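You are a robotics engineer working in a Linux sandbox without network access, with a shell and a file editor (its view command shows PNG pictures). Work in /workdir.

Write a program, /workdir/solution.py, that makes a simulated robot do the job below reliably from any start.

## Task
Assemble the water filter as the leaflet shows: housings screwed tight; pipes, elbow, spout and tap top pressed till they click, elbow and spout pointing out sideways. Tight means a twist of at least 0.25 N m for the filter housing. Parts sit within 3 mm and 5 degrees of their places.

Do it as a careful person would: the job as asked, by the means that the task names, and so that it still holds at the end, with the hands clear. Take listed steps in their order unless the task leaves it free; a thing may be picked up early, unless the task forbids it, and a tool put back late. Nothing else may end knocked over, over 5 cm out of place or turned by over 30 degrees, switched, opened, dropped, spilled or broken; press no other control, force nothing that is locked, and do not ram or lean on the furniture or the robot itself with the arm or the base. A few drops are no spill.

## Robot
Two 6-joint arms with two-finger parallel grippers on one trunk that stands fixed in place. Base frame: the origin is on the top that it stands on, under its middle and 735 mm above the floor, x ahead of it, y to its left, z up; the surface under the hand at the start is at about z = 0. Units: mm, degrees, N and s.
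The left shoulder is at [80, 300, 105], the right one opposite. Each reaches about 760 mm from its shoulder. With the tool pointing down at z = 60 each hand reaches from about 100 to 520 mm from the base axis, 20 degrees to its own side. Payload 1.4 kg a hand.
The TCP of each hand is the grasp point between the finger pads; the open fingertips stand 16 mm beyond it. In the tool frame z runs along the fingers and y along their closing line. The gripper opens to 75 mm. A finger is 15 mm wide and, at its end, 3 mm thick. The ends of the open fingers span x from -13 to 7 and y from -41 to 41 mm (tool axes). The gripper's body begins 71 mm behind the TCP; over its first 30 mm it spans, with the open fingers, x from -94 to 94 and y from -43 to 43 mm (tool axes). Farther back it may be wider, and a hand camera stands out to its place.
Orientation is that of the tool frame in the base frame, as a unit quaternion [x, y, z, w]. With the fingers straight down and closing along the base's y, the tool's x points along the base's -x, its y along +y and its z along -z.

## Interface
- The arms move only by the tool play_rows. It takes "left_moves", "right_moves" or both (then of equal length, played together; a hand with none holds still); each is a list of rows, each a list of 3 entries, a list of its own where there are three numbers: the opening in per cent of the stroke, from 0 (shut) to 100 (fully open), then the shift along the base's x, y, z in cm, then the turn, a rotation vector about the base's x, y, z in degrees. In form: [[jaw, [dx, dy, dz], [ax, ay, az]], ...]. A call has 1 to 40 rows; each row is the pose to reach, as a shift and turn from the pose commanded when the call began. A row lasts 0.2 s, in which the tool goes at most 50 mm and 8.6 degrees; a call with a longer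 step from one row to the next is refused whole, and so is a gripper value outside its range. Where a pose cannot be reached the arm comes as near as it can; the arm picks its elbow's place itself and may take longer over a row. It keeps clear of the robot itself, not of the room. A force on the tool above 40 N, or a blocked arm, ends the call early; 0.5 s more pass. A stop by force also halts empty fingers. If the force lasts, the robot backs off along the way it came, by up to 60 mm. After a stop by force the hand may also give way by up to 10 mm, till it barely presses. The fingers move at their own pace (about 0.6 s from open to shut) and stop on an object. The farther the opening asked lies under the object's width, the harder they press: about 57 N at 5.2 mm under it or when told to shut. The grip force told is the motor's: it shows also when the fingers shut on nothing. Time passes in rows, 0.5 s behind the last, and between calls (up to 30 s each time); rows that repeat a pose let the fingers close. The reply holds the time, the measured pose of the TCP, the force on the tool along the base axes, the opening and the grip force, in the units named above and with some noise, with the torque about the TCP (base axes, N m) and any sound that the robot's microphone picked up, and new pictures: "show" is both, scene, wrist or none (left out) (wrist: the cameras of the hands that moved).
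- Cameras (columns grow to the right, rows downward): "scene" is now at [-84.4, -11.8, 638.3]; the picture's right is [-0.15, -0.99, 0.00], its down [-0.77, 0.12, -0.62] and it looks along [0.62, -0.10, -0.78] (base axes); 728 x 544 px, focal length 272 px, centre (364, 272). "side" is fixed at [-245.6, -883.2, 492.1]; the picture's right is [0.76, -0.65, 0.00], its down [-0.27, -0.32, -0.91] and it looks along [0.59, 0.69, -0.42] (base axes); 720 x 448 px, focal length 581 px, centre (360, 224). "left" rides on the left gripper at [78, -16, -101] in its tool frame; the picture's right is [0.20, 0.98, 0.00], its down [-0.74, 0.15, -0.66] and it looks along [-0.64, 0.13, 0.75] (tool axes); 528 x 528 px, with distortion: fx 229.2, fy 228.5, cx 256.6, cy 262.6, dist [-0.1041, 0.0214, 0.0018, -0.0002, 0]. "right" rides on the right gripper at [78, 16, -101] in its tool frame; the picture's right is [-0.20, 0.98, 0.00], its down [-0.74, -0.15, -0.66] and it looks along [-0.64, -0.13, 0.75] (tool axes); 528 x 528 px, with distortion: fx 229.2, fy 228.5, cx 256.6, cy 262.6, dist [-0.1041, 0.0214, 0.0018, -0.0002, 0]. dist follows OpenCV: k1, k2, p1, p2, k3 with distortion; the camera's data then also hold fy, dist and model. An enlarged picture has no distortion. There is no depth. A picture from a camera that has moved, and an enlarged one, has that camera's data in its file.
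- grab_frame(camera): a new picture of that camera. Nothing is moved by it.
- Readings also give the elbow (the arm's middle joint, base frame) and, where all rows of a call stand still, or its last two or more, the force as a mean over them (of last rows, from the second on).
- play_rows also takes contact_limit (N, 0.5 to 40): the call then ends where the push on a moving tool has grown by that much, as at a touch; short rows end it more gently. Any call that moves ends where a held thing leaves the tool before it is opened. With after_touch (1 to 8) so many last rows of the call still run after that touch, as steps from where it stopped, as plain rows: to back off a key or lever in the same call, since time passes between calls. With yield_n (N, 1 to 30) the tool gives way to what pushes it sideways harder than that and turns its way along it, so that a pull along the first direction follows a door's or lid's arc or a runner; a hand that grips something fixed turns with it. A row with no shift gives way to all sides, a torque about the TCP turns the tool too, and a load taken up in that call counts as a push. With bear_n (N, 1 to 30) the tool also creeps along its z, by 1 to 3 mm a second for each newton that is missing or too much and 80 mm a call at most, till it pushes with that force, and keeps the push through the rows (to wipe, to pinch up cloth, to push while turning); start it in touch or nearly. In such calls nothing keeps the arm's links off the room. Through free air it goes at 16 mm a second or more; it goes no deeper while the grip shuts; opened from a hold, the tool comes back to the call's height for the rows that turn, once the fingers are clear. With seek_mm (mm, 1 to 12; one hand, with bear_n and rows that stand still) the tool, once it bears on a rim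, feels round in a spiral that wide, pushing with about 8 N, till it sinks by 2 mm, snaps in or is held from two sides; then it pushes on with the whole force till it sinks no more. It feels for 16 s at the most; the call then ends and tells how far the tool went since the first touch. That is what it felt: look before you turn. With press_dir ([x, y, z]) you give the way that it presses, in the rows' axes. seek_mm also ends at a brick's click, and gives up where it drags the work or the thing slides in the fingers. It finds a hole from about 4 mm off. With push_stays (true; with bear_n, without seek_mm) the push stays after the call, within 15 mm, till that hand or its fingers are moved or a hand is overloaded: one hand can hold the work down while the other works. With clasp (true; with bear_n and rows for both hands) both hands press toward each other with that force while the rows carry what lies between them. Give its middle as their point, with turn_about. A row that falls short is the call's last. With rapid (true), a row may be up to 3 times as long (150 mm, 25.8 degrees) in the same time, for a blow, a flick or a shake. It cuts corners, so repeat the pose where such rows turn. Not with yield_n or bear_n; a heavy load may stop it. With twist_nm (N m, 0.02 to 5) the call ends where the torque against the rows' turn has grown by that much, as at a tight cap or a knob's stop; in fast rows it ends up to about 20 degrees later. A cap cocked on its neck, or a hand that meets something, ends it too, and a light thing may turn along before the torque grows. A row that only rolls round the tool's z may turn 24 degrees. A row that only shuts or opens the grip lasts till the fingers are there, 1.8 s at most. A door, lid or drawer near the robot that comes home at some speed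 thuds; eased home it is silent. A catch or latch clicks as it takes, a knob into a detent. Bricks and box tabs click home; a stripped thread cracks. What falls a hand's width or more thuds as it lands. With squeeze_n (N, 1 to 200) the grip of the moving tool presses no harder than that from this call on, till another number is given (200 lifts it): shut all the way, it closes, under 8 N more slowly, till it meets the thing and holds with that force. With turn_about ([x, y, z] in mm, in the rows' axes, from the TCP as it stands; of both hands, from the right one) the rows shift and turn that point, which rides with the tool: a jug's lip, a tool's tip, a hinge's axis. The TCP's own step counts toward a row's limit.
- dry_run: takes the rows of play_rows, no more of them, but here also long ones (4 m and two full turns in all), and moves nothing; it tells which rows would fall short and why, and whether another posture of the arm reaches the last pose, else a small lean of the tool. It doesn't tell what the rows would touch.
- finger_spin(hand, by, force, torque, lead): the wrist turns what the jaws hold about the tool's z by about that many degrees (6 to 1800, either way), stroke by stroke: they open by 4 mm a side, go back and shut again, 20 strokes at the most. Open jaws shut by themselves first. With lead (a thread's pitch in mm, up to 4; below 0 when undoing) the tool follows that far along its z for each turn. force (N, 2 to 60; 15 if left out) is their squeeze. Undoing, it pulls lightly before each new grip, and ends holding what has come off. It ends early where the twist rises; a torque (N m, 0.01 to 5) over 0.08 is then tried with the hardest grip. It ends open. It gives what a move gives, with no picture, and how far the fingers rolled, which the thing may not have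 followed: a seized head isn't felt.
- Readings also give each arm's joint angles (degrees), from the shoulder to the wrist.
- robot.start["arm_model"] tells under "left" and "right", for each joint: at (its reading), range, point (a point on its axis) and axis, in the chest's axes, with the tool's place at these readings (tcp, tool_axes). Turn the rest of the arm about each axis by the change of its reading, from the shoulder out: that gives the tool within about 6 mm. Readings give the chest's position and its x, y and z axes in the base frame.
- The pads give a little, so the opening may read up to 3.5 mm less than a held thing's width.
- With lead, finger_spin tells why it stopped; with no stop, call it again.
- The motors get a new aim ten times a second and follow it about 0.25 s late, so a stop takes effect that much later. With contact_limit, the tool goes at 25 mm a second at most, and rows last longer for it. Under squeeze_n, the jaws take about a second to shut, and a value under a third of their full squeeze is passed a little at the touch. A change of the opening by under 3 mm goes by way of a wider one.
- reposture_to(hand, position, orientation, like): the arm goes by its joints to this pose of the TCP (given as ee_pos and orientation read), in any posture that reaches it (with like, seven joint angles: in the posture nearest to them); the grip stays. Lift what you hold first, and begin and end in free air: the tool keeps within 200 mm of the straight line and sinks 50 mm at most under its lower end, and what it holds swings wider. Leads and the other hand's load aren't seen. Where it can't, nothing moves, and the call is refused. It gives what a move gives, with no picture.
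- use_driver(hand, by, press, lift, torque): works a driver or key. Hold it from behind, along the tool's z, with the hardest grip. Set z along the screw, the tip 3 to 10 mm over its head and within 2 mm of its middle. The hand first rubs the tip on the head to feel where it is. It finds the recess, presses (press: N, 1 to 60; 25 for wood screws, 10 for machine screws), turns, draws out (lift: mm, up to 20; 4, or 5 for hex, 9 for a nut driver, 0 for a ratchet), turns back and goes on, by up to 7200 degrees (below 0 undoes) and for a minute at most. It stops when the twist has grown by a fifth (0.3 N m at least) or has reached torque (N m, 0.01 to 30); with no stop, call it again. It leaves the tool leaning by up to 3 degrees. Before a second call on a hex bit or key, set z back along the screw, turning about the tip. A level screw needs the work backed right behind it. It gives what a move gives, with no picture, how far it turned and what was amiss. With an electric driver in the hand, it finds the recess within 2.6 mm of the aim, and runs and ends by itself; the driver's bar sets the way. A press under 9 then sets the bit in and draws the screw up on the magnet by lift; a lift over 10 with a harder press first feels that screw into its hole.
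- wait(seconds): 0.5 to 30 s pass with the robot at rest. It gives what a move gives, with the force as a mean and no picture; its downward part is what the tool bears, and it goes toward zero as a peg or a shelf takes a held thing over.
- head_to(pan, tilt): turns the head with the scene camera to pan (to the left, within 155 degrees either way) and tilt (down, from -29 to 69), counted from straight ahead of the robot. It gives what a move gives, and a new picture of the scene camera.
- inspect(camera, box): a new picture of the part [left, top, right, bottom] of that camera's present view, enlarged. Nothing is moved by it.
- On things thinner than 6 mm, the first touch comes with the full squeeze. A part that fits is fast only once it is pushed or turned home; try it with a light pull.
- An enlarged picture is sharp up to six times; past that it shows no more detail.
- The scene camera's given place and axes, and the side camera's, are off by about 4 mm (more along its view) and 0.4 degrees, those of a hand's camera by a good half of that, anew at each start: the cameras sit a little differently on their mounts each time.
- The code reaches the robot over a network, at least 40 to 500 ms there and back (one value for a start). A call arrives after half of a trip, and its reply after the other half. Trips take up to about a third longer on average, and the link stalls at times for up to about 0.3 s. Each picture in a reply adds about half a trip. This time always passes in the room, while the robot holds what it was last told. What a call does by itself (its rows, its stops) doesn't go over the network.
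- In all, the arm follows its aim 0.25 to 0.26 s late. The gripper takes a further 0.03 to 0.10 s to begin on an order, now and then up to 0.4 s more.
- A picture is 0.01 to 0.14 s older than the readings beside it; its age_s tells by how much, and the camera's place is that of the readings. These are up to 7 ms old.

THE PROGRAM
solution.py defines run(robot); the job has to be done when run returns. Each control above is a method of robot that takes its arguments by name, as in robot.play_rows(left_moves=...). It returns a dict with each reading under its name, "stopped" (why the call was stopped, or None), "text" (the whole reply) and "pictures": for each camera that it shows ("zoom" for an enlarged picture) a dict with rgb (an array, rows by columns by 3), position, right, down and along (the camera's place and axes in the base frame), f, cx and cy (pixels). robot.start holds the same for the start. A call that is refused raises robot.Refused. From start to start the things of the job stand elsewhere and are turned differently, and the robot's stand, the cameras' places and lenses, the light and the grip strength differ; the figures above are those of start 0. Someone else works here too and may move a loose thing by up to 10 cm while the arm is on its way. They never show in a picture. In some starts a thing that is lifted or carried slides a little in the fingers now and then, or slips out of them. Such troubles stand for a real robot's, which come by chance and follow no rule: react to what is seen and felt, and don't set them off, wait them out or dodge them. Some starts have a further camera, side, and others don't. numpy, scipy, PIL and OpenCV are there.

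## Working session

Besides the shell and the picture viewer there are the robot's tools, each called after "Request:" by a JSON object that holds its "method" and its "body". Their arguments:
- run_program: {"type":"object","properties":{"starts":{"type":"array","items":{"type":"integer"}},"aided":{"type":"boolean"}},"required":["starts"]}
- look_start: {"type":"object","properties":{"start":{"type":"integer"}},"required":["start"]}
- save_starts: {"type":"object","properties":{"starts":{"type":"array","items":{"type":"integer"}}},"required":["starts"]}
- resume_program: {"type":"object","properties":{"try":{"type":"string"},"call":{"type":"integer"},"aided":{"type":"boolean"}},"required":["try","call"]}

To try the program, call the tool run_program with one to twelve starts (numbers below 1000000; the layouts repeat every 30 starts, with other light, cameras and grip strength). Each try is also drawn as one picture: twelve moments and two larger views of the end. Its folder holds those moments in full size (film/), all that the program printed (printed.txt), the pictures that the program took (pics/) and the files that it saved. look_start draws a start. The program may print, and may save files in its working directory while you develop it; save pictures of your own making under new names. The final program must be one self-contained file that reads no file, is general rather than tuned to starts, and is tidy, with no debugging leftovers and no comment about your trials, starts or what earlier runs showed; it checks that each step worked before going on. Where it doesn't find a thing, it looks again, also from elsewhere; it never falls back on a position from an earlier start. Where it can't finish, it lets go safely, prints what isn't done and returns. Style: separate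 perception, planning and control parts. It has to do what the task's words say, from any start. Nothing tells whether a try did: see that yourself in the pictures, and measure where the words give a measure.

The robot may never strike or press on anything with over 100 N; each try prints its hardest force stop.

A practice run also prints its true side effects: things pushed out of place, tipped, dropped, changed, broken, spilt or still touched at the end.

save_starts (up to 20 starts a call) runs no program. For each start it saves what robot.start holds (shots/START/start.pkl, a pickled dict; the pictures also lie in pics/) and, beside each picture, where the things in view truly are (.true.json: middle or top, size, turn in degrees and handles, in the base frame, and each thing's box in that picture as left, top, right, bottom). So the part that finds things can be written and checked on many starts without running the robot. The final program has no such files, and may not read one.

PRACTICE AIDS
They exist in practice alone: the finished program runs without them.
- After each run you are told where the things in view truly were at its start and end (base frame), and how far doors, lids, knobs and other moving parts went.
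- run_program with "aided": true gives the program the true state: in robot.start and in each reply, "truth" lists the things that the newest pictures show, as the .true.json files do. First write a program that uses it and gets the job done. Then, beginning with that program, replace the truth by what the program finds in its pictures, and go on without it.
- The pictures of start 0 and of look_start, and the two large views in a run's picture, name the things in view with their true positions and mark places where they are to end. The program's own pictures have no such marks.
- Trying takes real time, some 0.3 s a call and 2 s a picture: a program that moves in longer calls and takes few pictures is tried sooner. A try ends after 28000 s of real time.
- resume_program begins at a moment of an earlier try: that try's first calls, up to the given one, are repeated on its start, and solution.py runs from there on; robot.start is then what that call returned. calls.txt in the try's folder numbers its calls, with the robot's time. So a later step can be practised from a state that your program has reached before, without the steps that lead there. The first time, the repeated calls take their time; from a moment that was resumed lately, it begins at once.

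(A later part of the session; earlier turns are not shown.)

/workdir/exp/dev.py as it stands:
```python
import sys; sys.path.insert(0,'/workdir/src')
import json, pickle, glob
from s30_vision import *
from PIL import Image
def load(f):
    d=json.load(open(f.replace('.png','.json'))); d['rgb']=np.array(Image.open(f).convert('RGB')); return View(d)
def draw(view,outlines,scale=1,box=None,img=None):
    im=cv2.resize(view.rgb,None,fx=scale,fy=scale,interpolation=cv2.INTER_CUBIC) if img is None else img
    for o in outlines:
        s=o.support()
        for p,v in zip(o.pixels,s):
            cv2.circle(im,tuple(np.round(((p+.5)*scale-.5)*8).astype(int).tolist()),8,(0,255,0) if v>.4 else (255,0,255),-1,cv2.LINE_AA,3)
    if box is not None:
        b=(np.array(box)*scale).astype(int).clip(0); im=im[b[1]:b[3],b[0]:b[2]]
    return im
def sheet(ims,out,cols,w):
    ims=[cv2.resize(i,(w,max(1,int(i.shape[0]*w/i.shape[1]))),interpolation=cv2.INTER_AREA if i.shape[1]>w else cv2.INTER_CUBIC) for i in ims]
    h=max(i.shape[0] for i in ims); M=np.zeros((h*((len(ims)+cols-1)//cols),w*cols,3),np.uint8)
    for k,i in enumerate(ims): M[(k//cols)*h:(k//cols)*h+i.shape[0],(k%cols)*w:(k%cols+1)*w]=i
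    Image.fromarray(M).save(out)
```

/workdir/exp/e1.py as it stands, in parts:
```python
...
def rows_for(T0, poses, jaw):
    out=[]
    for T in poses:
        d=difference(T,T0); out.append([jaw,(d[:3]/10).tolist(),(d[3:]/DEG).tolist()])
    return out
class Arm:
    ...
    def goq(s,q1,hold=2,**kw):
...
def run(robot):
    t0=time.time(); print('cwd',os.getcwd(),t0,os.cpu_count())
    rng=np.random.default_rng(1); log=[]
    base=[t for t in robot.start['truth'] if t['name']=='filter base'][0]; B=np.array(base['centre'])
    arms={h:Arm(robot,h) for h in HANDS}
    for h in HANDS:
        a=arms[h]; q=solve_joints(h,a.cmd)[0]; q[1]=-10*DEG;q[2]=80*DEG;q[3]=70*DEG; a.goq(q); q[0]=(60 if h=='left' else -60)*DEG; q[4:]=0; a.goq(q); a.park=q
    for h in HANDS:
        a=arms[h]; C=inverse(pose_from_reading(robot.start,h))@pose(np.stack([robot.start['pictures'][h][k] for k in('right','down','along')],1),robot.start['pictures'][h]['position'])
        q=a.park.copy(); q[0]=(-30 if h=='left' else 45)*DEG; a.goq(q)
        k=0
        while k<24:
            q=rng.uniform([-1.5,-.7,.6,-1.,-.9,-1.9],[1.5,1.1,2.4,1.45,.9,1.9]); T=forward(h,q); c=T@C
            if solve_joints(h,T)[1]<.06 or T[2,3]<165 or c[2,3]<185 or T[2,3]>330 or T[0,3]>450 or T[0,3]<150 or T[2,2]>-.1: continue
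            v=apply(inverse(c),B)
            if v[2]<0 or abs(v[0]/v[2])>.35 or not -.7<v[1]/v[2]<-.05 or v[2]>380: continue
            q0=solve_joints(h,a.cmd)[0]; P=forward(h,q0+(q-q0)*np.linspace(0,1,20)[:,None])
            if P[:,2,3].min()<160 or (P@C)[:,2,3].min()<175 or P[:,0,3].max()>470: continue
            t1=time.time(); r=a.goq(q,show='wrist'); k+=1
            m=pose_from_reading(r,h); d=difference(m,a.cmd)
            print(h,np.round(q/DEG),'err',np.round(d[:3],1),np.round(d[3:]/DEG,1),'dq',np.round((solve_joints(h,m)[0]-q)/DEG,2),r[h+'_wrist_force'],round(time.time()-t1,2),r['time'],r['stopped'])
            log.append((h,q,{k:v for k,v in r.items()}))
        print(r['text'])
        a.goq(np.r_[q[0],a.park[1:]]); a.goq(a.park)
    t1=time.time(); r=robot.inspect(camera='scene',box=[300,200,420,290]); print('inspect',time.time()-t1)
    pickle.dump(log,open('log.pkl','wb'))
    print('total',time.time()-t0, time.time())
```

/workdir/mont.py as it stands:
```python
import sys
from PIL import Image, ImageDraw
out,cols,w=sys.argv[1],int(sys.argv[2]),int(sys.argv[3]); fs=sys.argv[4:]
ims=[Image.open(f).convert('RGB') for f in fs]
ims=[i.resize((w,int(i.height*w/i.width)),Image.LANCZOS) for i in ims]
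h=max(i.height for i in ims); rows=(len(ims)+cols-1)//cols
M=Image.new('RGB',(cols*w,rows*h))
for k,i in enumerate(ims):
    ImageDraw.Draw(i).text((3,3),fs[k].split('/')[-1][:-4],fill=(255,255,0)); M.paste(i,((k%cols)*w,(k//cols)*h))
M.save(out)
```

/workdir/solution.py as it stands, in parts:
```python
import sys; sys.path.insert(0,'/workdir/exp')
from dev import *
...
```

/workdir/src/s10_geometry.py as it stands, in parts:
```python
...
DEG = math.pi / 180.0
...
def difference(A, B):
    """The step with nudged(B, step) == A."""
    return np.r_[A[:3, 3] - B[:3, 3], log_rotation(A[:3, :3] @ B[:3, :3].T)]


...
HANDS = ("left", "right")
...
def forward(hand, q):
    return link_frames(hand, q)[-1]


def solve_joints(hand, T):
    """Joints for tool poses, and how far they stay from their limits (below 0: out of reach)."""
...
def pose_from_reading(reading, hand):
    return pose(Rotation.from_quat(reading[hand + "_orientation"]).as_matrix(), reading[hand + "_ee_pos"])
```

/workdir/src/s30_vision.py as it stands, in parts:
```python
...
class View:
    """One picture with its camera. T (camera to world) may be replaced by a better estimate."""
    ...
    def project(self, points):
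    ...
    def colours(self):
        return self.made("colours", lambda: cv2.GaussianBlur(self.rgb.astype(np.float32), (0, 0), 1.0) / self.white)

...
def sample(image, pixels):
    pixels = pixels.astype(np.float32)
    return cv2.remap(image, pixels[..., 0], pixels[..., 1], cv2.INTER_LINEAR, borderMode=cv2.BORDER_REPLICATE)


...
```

View /workdir/start0/pics/000_scene.png

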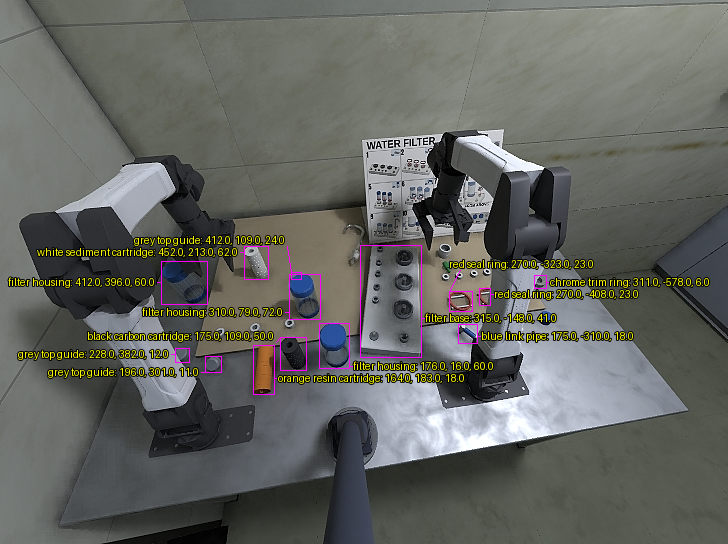

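```bash
cd /workdir && ls v runs/003_start1/pics runs/005_start1 runs/007_start1 shots/1 shots/1/pics && python -c "
import json
d=json.load(open('shots/1/pics/000_scene.true.json'))
print(json.dumps(d)[:2500])"
```

```text
runs/003_start1/pics:
000_left.json
000_left.png
000_right.json
000_right.png
000_scene.json
000_scene.png
000_side.json
000_side.png
001_scene.json
001_scene.png
002_zoom.json
002_zoom.png
003_zoom.json
003_zoom.png
004_zoom.json
004_zoom.png
005_zoom.json
005_zoom.png
006_zoom.json
006_zoom.png
007_zoom.json
007_zoom.png
008_zoom.json
008_zoom.png
009_zoom.json
009_zoom.png
010_zoom.json
010_zoom.png

runs/005_start1:
calls.txt
film
film.png
log.pkl
pics
printed.txt
solution.py

runs/007_start1:
calls.txt
film
film.png
log.pkl
out.txt
pics
printed.txt
solution.py

shots/1:
pics
start.pkl

shots/1/pics:
000_left.json
000_left.png
000_left.true.json
000_right.json
000_right.png
000_right.true.json
000_scene.json
000_scene.png
000_scene.true.json
000_side.json
000_side.png
000_side.true.json

v:
a.png
b.png
g0.png
g1.png
g2.png
g3.png
g4.png
{"time_s": 0.0, "things": [{"name": "filter base", "centre": [350.0, 102.0, 43.0], "size": [330.0, 140.0, 61.0], "yaw": -90.0, "tilt": 0, "foot_top_z": [12.0, 73.0], "box": [305, 218, 449, 294]}, {"name": "red seal ring", "centre": [270.0, -123.0, 23.0], "size": [59.0, 59.0, 5.0], "yaw": -90.0, "tilt": 0, "foot_top_z": [20.0, 25.0], "box": [453, 292, 480, 316]}, {"name": "white sediment cartridge", "centre": [231.0, 523.0, 62.0], "size": [36.0, 36.0, 100.0], "yaw": 135.0, "tilt": 0, "foot_top_z": [12.0, 112.0], "box": [180, 228, 207, 265]}, {"name": "grey top guide", "centre": [222.0, 321.0, 24.0], "size": [32.0, 32.0, 23.0], "yaw": 90.0, "tilt": 0, "foot_top_z": [12.0, 35.0], "box": [268, 271, 282, 284]}, {"name":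 "red seal ring", "centre": [270.0, -208.0, 23.0], "size": [59.0, 59.0, 5.0], "yaw": -90.0, "tilt": 0, "foot_top_z": [20.0, 25.0], "box": [491, 300, 520, 325]}, {"name": "black carbon cartridge", "centre": [524.0, 209.0, 62.0], "size": [36.0, 36.0, 100.0], "yaw": -4.0, "tilt": 0, "foot_top_z": [12.0, 112.0], "box": [348, 171, 362, 208]}, {"name": "grey top guide", "centre": [176.0, 217.0, 12.0], "size": [32.0, 32.0, 23.0], "yaw": 104.0, "tilt": 0, "foot_top_z": [0.0, 23.0], "box": [303, 299, 318, 314]}, {"name": "red seal ring", "centre": [270.0, -293.0, 23.0], "size": [59.0, 59.0, 5.0], "yaw": -90.0, "tilt": 0, "foot_top_z": [20.0, 25.0], "box": [531, 309, 561, 335]}, {"name": "orange resin cartridge", "centre": [196.0, 439.0, 50.0], "size": [36.0, 36.0, 100.0], "yaw": -143.0, "tilt": 0, "foot_top_z": [0.0, 100.0], "box": [203, 251, 236, 288]}, {"name": "grey top guide", "centre": [397.0, 493.0, 24.0], "size": [32.0, 32.0, 23.0], "yaw": 118.0, "tilt": 0, "foot_top_z": [12.0, 35.0], "box": [237, 207, 250, 218]}, {"name": "chrome trim ring", "centre": [481.0, 28.0, 18.0], "size": [40.0, 40.0, 12.0], "yaw": 151.0, "tilt": 0, "foot_top_z": [12.0, 24.0], "box": [408, 218, 423, 232]}, {"name": "filter housing", "centre": [407.0, 591.0, 60.0], "size": [56.0, 56.0, 119.0], "yaw": 45.0, "tilt": 0, "foot_top_z": [0.0, 119.0], "box": [187, 170, 227, 217]}, {"name": "filter housing", "centre": [505.0, 515.0, 72.0], "size": [56.0, 56.0, 119.0], "yaw": -100.0, "tilt": 0, "foot_top_z": [12.0, 131.0], "box": [231, 148, 265, 195]}, {"name": "filter housing", "centre": [513.0, 278.0, 72.0], "size": [56.0, 56.0, 119.0], "yaw": -77.0, "tilt": 0, "foot_top_z": [12.0, 131.0], "box": [316, 161, 341, 208]}, {"name": "blue link pipe", "centre": [191.0, 171.0, 18.0], "si
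```

```bash
cd /workdir && python mont.py v/a.png 2 728 runs/003_start1/pics/001_scene.png runs/003_start1/pics/007_zoom.png runs/003_start1/pics/008_zoom.png runs/003_start1/pics/010_zoom.png && python mont.py v/b.png 3 560 runs/003_start1/pics/00[2-6]_zoom.png runs/003_start1/pics/009_zoom.png
```

```text
(no output)
```

View /workdir/v/a.png

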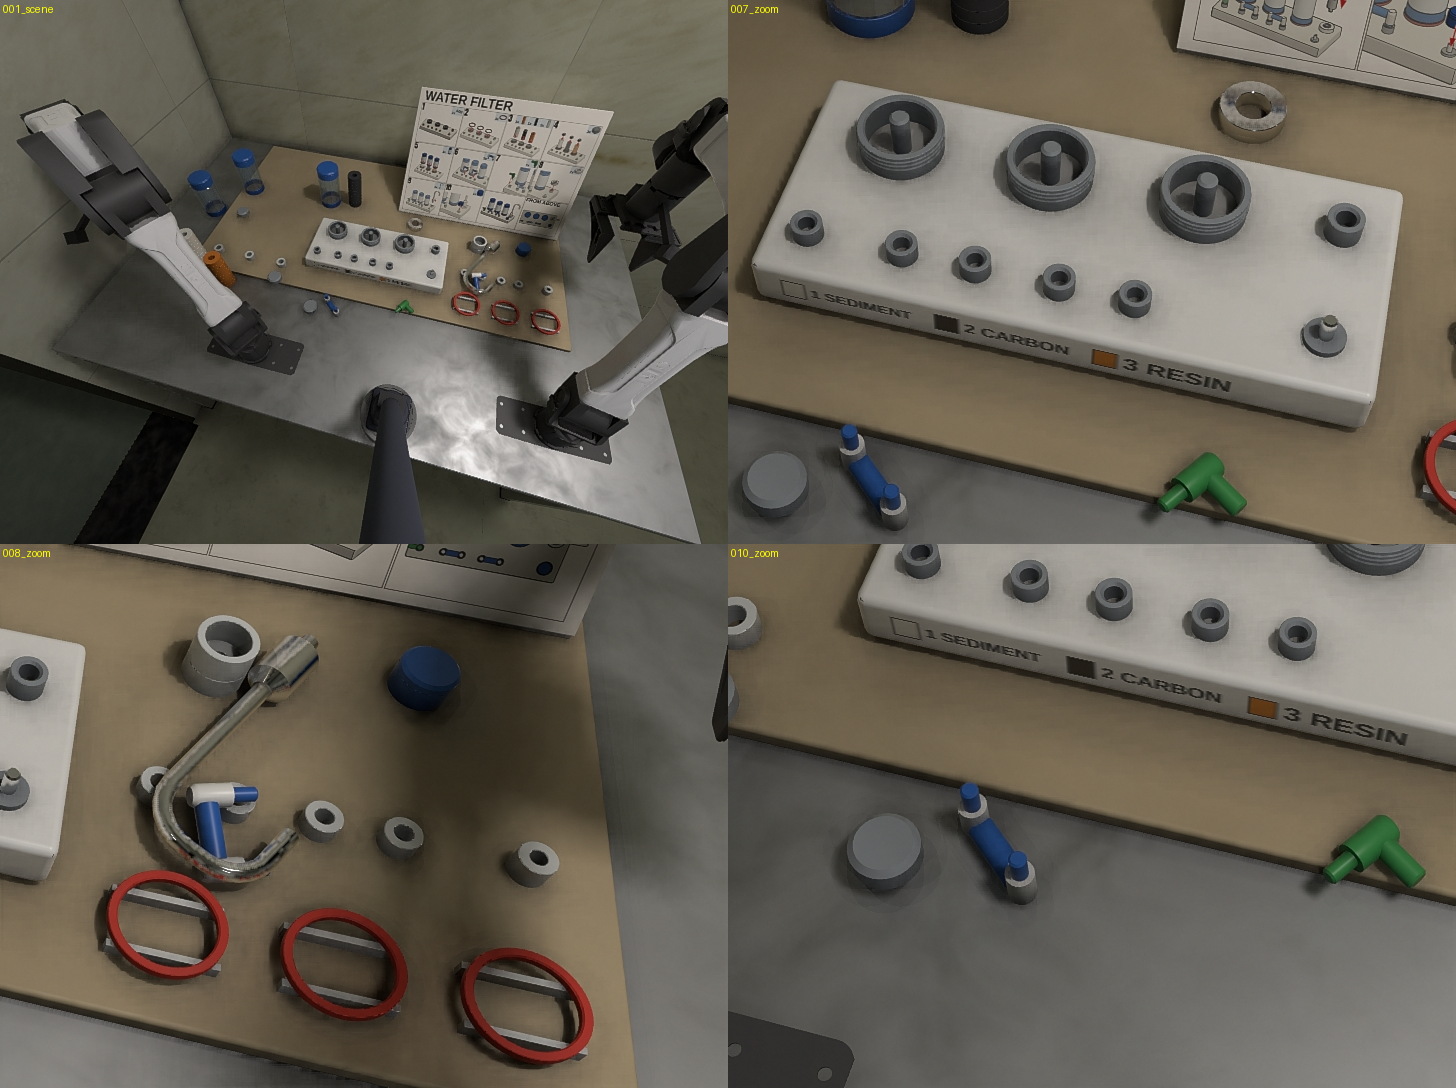

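View /workdir/v/b.png

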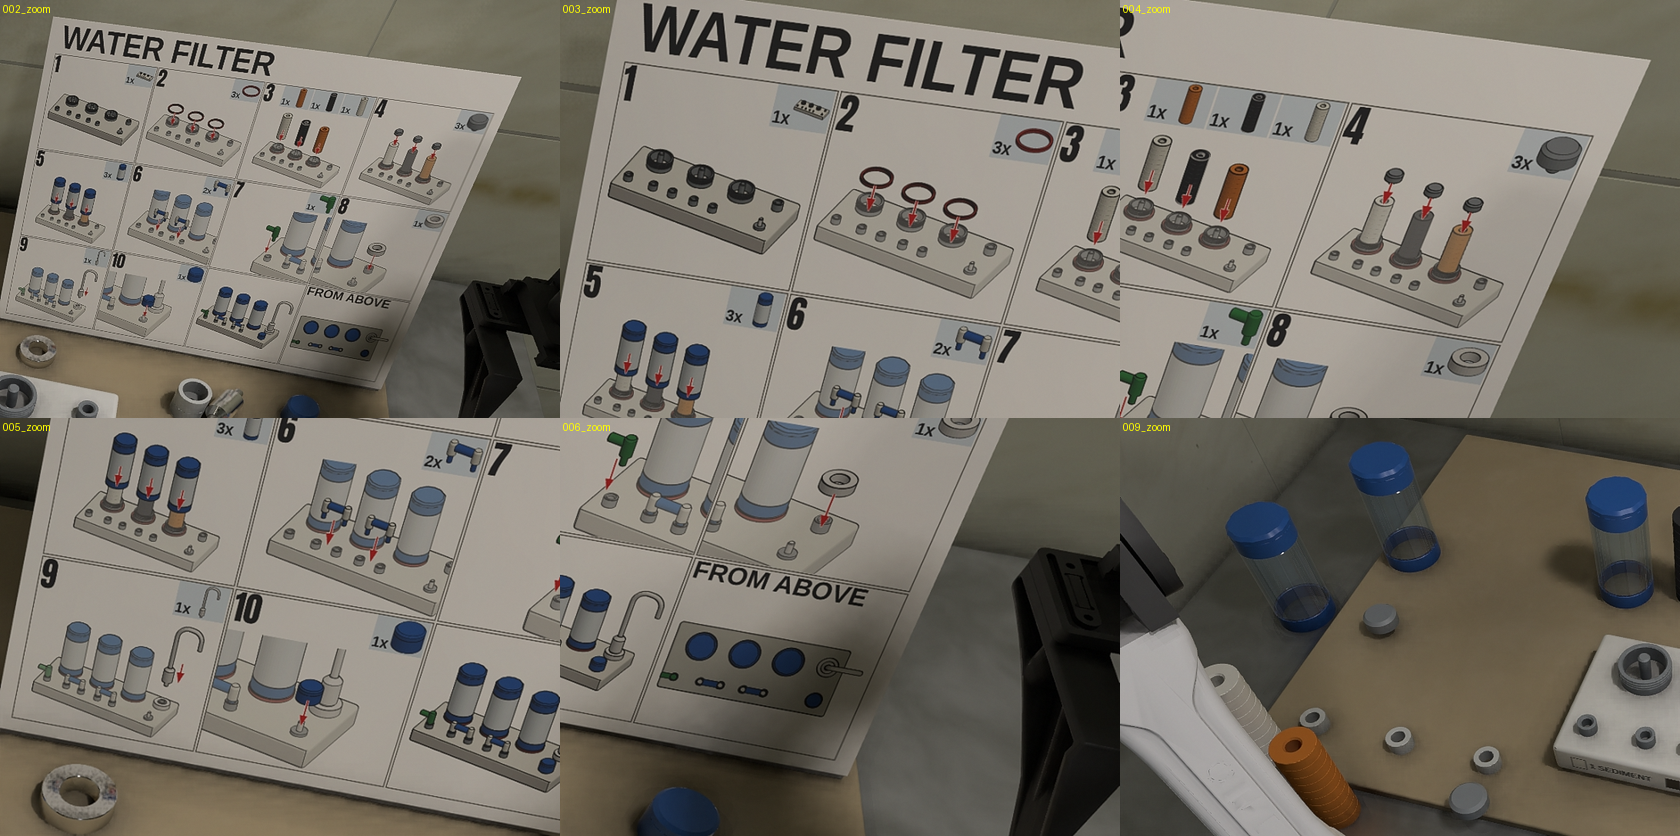

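```bash
cd /workdir && cat > exp/top.py <<'E'
from dev import *
ims=[]
for s in range(20):
    v=load(f'shots/{s}/pics/000_scene.png'); k=5.
    y,x=np.meshgrid(np.arange(1000,-1000,-k),np.arange(900,-250,-k)); im=sample(v.rgb,v.project(np.stack([x,y,x*0],-1)))
    im=(255*(im/255.)**.7).astype(np.uint8)
    for g in range(-800,801,400): im[::4,int((1000-g)/k)]=(255,255,0)
    for g in (0,600): im[int((900-g)/k),::4]=(255,255,0)
    cv2.putText(im,str(s),(3,15),0,.5,(255,0,0)); ims.append(im)
sheet(ims,'v/a.png',4,400)
E
python exp/top.py
```

```text
(no output)
```

View /workdir/v/a.png

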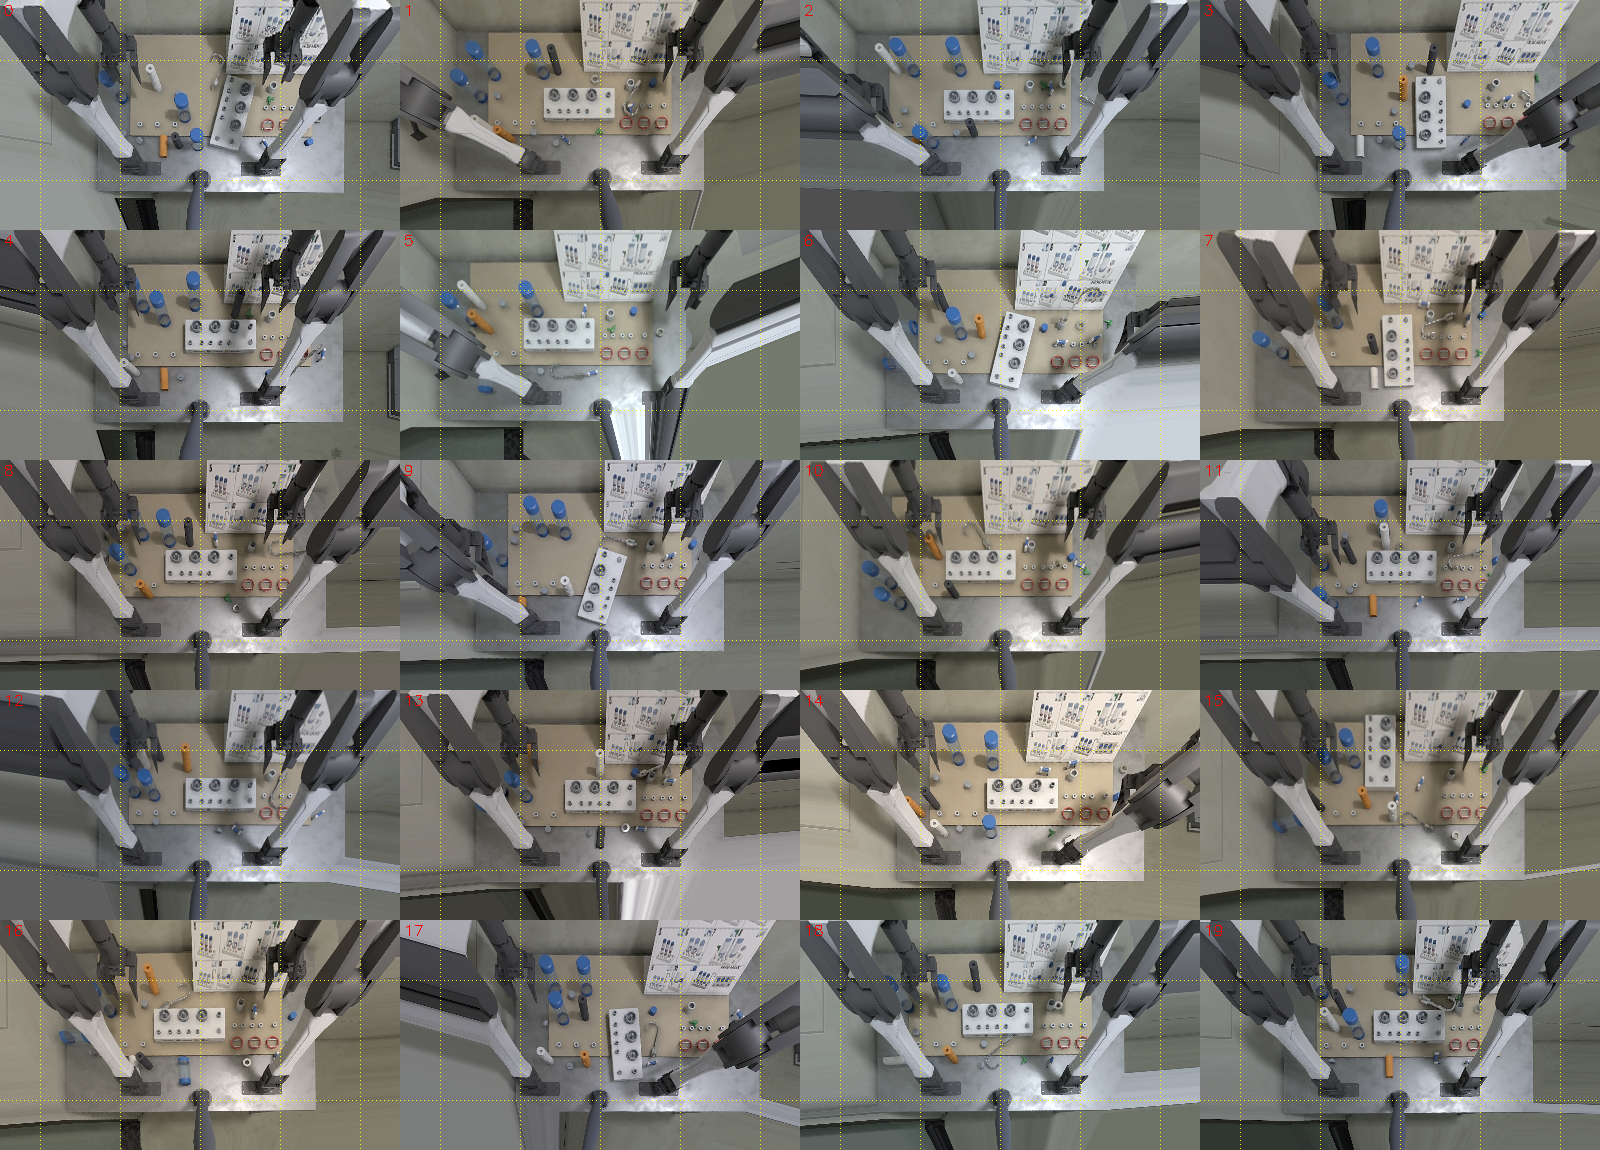

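```bash
cd /workdir && cut -c1-420 runs/007_start1/out.txt | sed -n 7,75p
```

```text
   [-0.22 -0.01 -0.06  0.49 -0.12 -0.29] [ 0.67 -0.59  0.71  0.06  0.67  0.84] 59.3
   [ 0.29 -0.07  0.01 -0.23  0.26  0.32] [ 0.38 -0.53  0.7  -0.8   0.41  0.52] 60.2
   [-0.53  0.13  0.24  0.09 -0.38 -0.34] [ 0.01  0.54  0.47  0.21 -0.31 -0.24] 61.2
   [ 0.21  0.02 -0.65 -0.29  0.22  0.23] [ 0.69 -0.68 -0.17 -0.6   0.57  0.62] 62.2
inverse [np.float64(2.1), np.float64(1.2), np.float64(2.2), np.float64(4.4)] creep [ 0.03  0.03 -0.08  0.05  0.    0.03]
   [-0.39  0.19  0.14 -0.13 -0.51 -0.46] [-0.06  0.41 -0.79  0.68 -0.04 -0.09] 66.8
   [ 0.2   0.07 -0.21  0.17  0.5   0.39] [ 0.64 -0.86 -0.58  0.51  0.56  0.62] 67.7
   [-0.08 -0.12 -0.16 -0.15 -0.21 -0.41] [-0.18 -0.74  0.88 -0.44 -0.33 -0.07] 68.7
   [0.3  0.16 0.08 0.62 0.48 0.35] [0.42 0.3  0.8  0.04 0.28 0.68] 69.7
inverse [np.float64(1.5), np.float64(0.8), np.float64(1.5), np.float64(2.8)] creep [ 0.03 -0.04  0.09 -0.05 -0.    0.03]
   [-0.3   0.17 -0.19 -0.16 -0.06 -0.05] [-0.15 -0.77  0.84 -0.39 -0.49  0.6 ] 74.2
   [ 0.18  0.06 -0.04  0.88  0.33  0.07] [ 0.57 -0.83  0.88 -0.17  0.27  0.48] 75.2
   [-0.3  -0.1   0.11 -0.94 -0.56 -0.67] [-0.03 -0.73  0.72 -0.33 -0.27  0.05] 76.2
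   [ 0.27  0.17 -0.24  0.61  0.32  0.37] [ 0.59  0.29 -0.33  0.16  0.51  0.77] 77.2
inverse [np.float64(1.9), np.float64(3.5), np.float64(3.6), np.float64(1.7)] creep [ 0.03  0.04 -0.07  0.02 -0.   -0.07]
   [ 0.03  0.18 -0.4   0.28 -0.04  0.14] [ 0.42 -0.78 -0.25  0.27  0.59  0.41] 81.8
   [ 0.1   0.03  0.15 -0.56  0.1  -0.47] [ 0.35 -0.81  0.9  -0.27  0.45 -0.22] 82.7
   [-0.3  -0.33  0.26  0.02 -0.37  0.53] [-0.24 -0.45 -0.66  0.8  -0.28  0.36] 83.7
   [ 0.58  0.24  0.18  0.13  0.64 -0.34] [ 0.08  0.51 -0.84  0.69  0.18 -0.4 ] 84.7
inverse [np.float64(1.2), np.float64(2.1), np.float64(1.5), np.float64(1.6)] creep [ 0.03  0.03 -0.05  0.02  0.    0.03]
   [-0.36 -0.19  0.26 -0.45  0.13 -0.22] [-0.09  0.79 -0.91 -0.1   0.42  0.77] 89.2
   [ 0.33  0.22 -0.07  0.59 -0.23  0.13] [ 0.49  0.57 -0.84  0.4  -0.45  0.63] 90.2
   [-0.53  0.06  0.16 -0.46  0.21 -0.48] [ 0.12 -0.69  0.3  -0.23  0.44  0.02] 91.2
   [ 0.72 -0.68  0.01  0.46 -0.28  0.76] [ 0.3  -0.01 -1.01  0.41 -0.38  0.35] 92.2
inverse [np.float64(2.3), np.float64(3.0), np.float64(3.7), np.float64(5.8)] creep [ 0.04  0.01 -0.06  0.05 -0.    0.04]
dither [ 0.02 -0.42  0.49 -0.11  0.1  -0.05] [-1.1 -1.4 -0.3] [-1.4, -0.8, -2.0]
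dither [ 0.03  0.49 -0.38  0.21 -0.02 -0.08] [ 0.6  0.7 -0.3] [-0.2, -1.5, -1.5]
dither [-0.03  0.21  0.06 -0.04 -0.05 -0.06] [ 0.  0. -1.] [1.5, 1.6, 0.0]
dither [ 0.07  0.04 -0.06  0.04 -0.13 -0.31] [-0.2  0.4  0.1] [-0.4, -0.5, 0.0]
0 30 [ 150.3 -128.6   31.9] [ 0.4 -0.4  0. ] [-0.24  0.42  0.18 -0.05 -0.21 -0.24] [0.25, 0.75, 2.07] [-0.06, 0.0, 0.02] None
0 20 [ 150.9 -128.7   21.5] [ 0.3 -0.5 -0.1] [-0.15  0.3   0.18  0.   -0.3  -0.25] [-0.39, 0.36, 1.95] [-0.12, -0.04, -0.01] None
0 15 [ 150.8 -128.7   18. ] [ 0.3 -0.5 -0.1] [-0.17  0.48  0.39 -0.39 -0.3  -0.27] [-1.34, 0.29, 4.99] [0.03, -0.13, -0.02] None
0 10 [ 150.8 -128.6   17.8] [ 0.3 -0.5 -0.1] [-0.18  1.01  1.11 -1.64 -0.3  -0.28] [-1.26, 0.86, 9.3] [-0.07, -0.06, -0.05] None
0 5 [ 150.7 -128.5   17.5] [ 0.3 -0.5 -0.1] [-0.22  1.57  1.78 -2.87 -0.3  -0.31] [-0.7, 0.65, 13.08] [-0.06, -0.11, -0.04] None
0 0 [ 150.6 -128.7   17.3] [ 0.3 -0.3 -0.1] [-0.1   2.19  2.42 -4.16 -0.14 -0.2 ] [-1.54, 2.06, 18.04] [-0.09, -0.1, -0.04] None
0 -8 [ 150.5 -128.5   16.9] [ 0.3 -0.3 -0.1] [-0.15  3.19  3.44 -6.18 -0.15 -0.25] [-1.03, 0.39, 24.39] [-0.09, -0.1, -0.03] None
0 -16 [ 149.  -130.8   13.8] [-0.4  0.  -0.1] [-0.22  3.76  4.05 -8.19 -0.17 -0.32] [-1.57, 1.14, 29.92] [-0.04, -0.13, -0.01] None
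0 -24 [ 148.9 -130.8   13.3] [-0.5  0.1 -0.1] [ -0.2    4.84   4.99 -10.31  -0.11  -0.3 ] [-2.72, -0.04, 38.14] [0.01, -0.18, 0.0] None
0 20 [ 150.8 -130.    18.5] [ 0.4  0.1 -0.1] [ 0.35  0.04 -0.36  0.6   0.23  0.25] [-0.57, 2.04, 0.17] [0.03, -0.1, -0.06] None
['time: 127.5', 'right_ee_pos: [149.7, -129.6, 18.8]', 'right_orientation: [-0.501, 0.866, 0.001, -0.002]', 'right_wrist_force: [0.0, -2.3, -1.1]', 'right_ft_torque: [-0.04, 0.02, 0.07]', 'right_width: 0.2', 'right_grip_force: 42.0', 'right_joint angles: [61.7, -2.2, 0.0, 131.7, 50.6, 89.8, 1.6]', 'right_elbow: [64.7, -292.3, 368.5]', "right joints allow a turn about the tool's z of: [120.0, -130.0]", "stopped in row
['time: 130.1', 'right_ee_pos: [150.5, -127.4, 17.4]', 'right_orientation: [-0.501, 0.866, 0.004, 0.003]', 'right_wrist_force: [2.0, 1.2, 17.1]', 'right_mean force: [0.88, 1.14, 14.26]', 'right_ft_torque: [-0.03, 0.0, 0.02]', 'right_width: 0.2', 'right_grip_force: 42.2', 'right_joint angles: [61.8, -2.1, 0.0, 131.9, 49.7, 89.8, 1.7]', 'right_elbow: [64.7, -292.3, 368.5]', "right joints allow a turn about the tool's z
[150.5, -127.4, 17.4] [1.1, 0.6, 17.5] 131.3
[146.6, -135.4, 37.0] [-0.501, 0.866, -0.004, -0.011] [0.5, -0.2, -1.9] 132.2
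reposture [-0.8  -1.7  -3.9  -0.01  0.01  0.  ] 133.1
30 30 [176.9 -76.1  34.3] [ 0.4 -0.  -0.1] [ 0.09 -0.4   1.19 -0.46  0.14 -0.07] [-0.3, 0.94, 2.24] [-0.01, 0.01, -0.03] None
30 20 [176.  -77.8  25.2] [ 0.2  0.  -0.2] [ 0.05  0.15  1.13 -1.09  0.06 -0.19] [-0.56, 0.25, 2.39] [-0.04, 0.04, -0.03] None
30 15 [175.9 -77.7  24.8] [ 0.4  0.  -0.2] [ 0.04  0.87  1.77 -2.3   0.09 -0.21] [-1.56, -1.62, 10.14] [-0.23, 0.09, -0.05] None
30 10 [175.9 -77.7  24.6] [ 0.4 -0.1 -0.2] [-0.01  1.62  2.48 -3.66  0.01 -0.24] [-2.65, -1.75, 14.92] [-0.31, 0.09, -0.08] None
30 5 [175.6 -77.8  24.1] [ 0.4 -0.1 -0.2] [-0.07  2.36  3.16 -5.08 -0.02 -0.29] [-3.64, -5.41, 21.09] [-0.38, 0.17, -0.08] None
30 0 [175.3 -78.6  21.8] [ 0.4  0.  -0.2] [ 0.01  3.01  3.49 -6.16  0.08 -0.24] [-5.81, -7.54, 27.25] [-0.49, 0.15, -0.08] None
30 -8 [173.  -79.3  24.8] [ 0.5  0.5 -0.1] [-0.08  5.08  5.04 -9.88  0.49 -0.44] [-7.9, -11.92, 38.95] [-0.19, 0.05, 0.0] stopped in row 3 (right hand): the force on the tool passed its limit at 45 N (the readings are from after the stop); the commanded pose is now the measured one
['time: 149.5', 'right_ee_pos: [173.6, -79.1, 62.8]', 'right_orientation: [-0.483, 0.837, 0.132, 0.221]', 'right_wrist_force: [1.0, -1.5, -1.8]', 'right_ft_torque: [0.03, 0.04, 0.05]', 'right_width: 0.2', 'right_grip_force: 0.0', 'right_joint angles: [63.0, -21.9, 0.0, 138.6, 33.5, 91.2, 2.8]', 'right_elbow: [26.7, -370.9, 350.0]', "right joints allow a turn about the tool's z of: [120.0, -130.0]", 'stops so far: 1, 
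['time: 152.1', 'right_ee_pos: [174.8, -76.4, 24.4]', 'right_orientation: [-0.48, 0.836, 0.135, 0.227]', 'right_wrist_force: [-2.3, -4.3, 18.0]', 'right_mean force: [-0.4, -1.44, 7.7]', 'right_ft_torque: [-0.23, 0.14, -0.03]', 'right_width: 0.2', 'right_grip_force: 0.1', 'right_joint angles: [63.2, -18.5, 0.0, 146.0, 21.9, 91.3, 3.1]', 'right_elbow: [34.4, -356.7, 354.1]', "right joints allow a turn about the tool's 
[174.8, -76.4, 24.4] [-3.5, -4.6, 19.2] 153.3
[171.0, -83.6, 41.4] [-0.483, 0.839, 0.127, 0.215] [1.6, -0.8, -3.9] 154.2
reposture [-2.3  -1.1  -4.3  -0.01  0.01 -0.  ] 155.1
```

```bash
cd /workdir
cat > exp/e4.py <<'E'
import sys; sys.path.insert(0,'/workdir/exp')
from dev import *
from e1 import Arm, rows_for
def run(robot):
    np.set_printoptions(suppress=True,linewidth=200)
    F=open('out.txt','w'); P=lambda *a:print(*a,file=F,flush=True)
    arms={h:Arm(robot,h) for h in HANDS}; log={}
    for h,a in arms.items():
        q=solve_joints(h,a.cmd)[0]; q[1]=-20*DEG; a.goq(q,hold=0); a.goq(np.array([0,-35,65,50,0,0])*DEG,hold=0)
        robot.reposture_to(hand=h,position=a.cmd[:3,3].tolist(),orientation=Rotation.from_matrix(a.cmd[:3,:3]).as_quat().tolist())
    r=robot.head_to(pan=0,tilt=52); v=View(r['pictures']['scene']); log['wide']=r['pictures']['scene']; log['r']={k:x for k,x in r.items() if k!='pictures'}
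    ys=np.arange(-800,800,5.); y,x=np.meshgrid(ys,np.arange(225,500,5.)); c=sample(v.colours(),v.project(np.stack([x,y,x*0+12],-1)))
    t=np.percentile(np.log((c[...,0]+5)/(c[...,2]+5)),70,axis=0); yb=ys[np.convolve(t-t.min(),np.ones(180),'same').argmax()]; P(yb); log['yb']=yb; log['tiles']=[]
    for yr in (470,157,-157,-470):
        r=robot.head_to(pan=float(np.degrees(np.arctan2(yb+yr,430))*.7),tilt=50); v=View(r['pictures']['scene'])
        for x in (225,480):
            u=v.project(np.array([(x+a,yb+yr+b,z) for a in(-150,150) for b in (-185,185) for z in(0,50)])); lo,hi=u.min(0).clip(0),np.minimum(u.max(0),v.size)
            z=robot.inspect(camera='scene',box=[int(lo[0]),int(lo[1]),int(hi[0]),int(hi[1])])['pictures']['zoom']; log['tiles'].append(z); P(lo,hi,z['rgb'].shape,z['f'])
    pickle.dump(log,open('log.pkl','wb'))
    if abs(yb-100)>30 : return
    h='right'; a=arms[h]; rng=np.random.default_rng(1); qm=lambda:solve_joints(h,pose_from_reading(a.r,h))[0]
    W=np.array([.5,.65,.8,.5,.5,.6])*DEG
    def play(qs): 
        ps=[forward(h,q) for q in qs]; a.r=robot.play_rows(right_moves=rows_for(a.cmd,ps,100)); a.cmd=ps[-1]
    for q0 in ([30,5,95,50,0,0],[40,25,75,45,30,50]):
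        q0=np.array(q0)*DEG; a.goq(q0)
        for mode in ('ramp8','ramp4','dith'):
          for k in range(6):
            qg=q0+rng.normal(size=6)*1.2*DEG; s=np.array([1,1,-1,1,1,1])*(1 if k%2 else -1)
            if mode=='dith': play([qg+s*W*k for k in (0,2.4,2.4,-2,-2,1.65,1.65,-1.4,-1.4,1.2,1.2,-1,-1,.8,-.4,0)])
            else:
                n=int(mode[4:]); play([qg-s*(W+.7*DEG)]*3+[qg+s*(W-.8*DEG*(1-t)**1.5) for t in np.linspace(0,1,n)])
            P(mode,((qm()-qg)*s/DEG).round(2),difference(pose_from_reading(a.r,h),forward(h,qg))[:3].round(1),a.r['right_wrist_force'])
E
cp exp/e4.py solution.py
```

```text
(no output)
```

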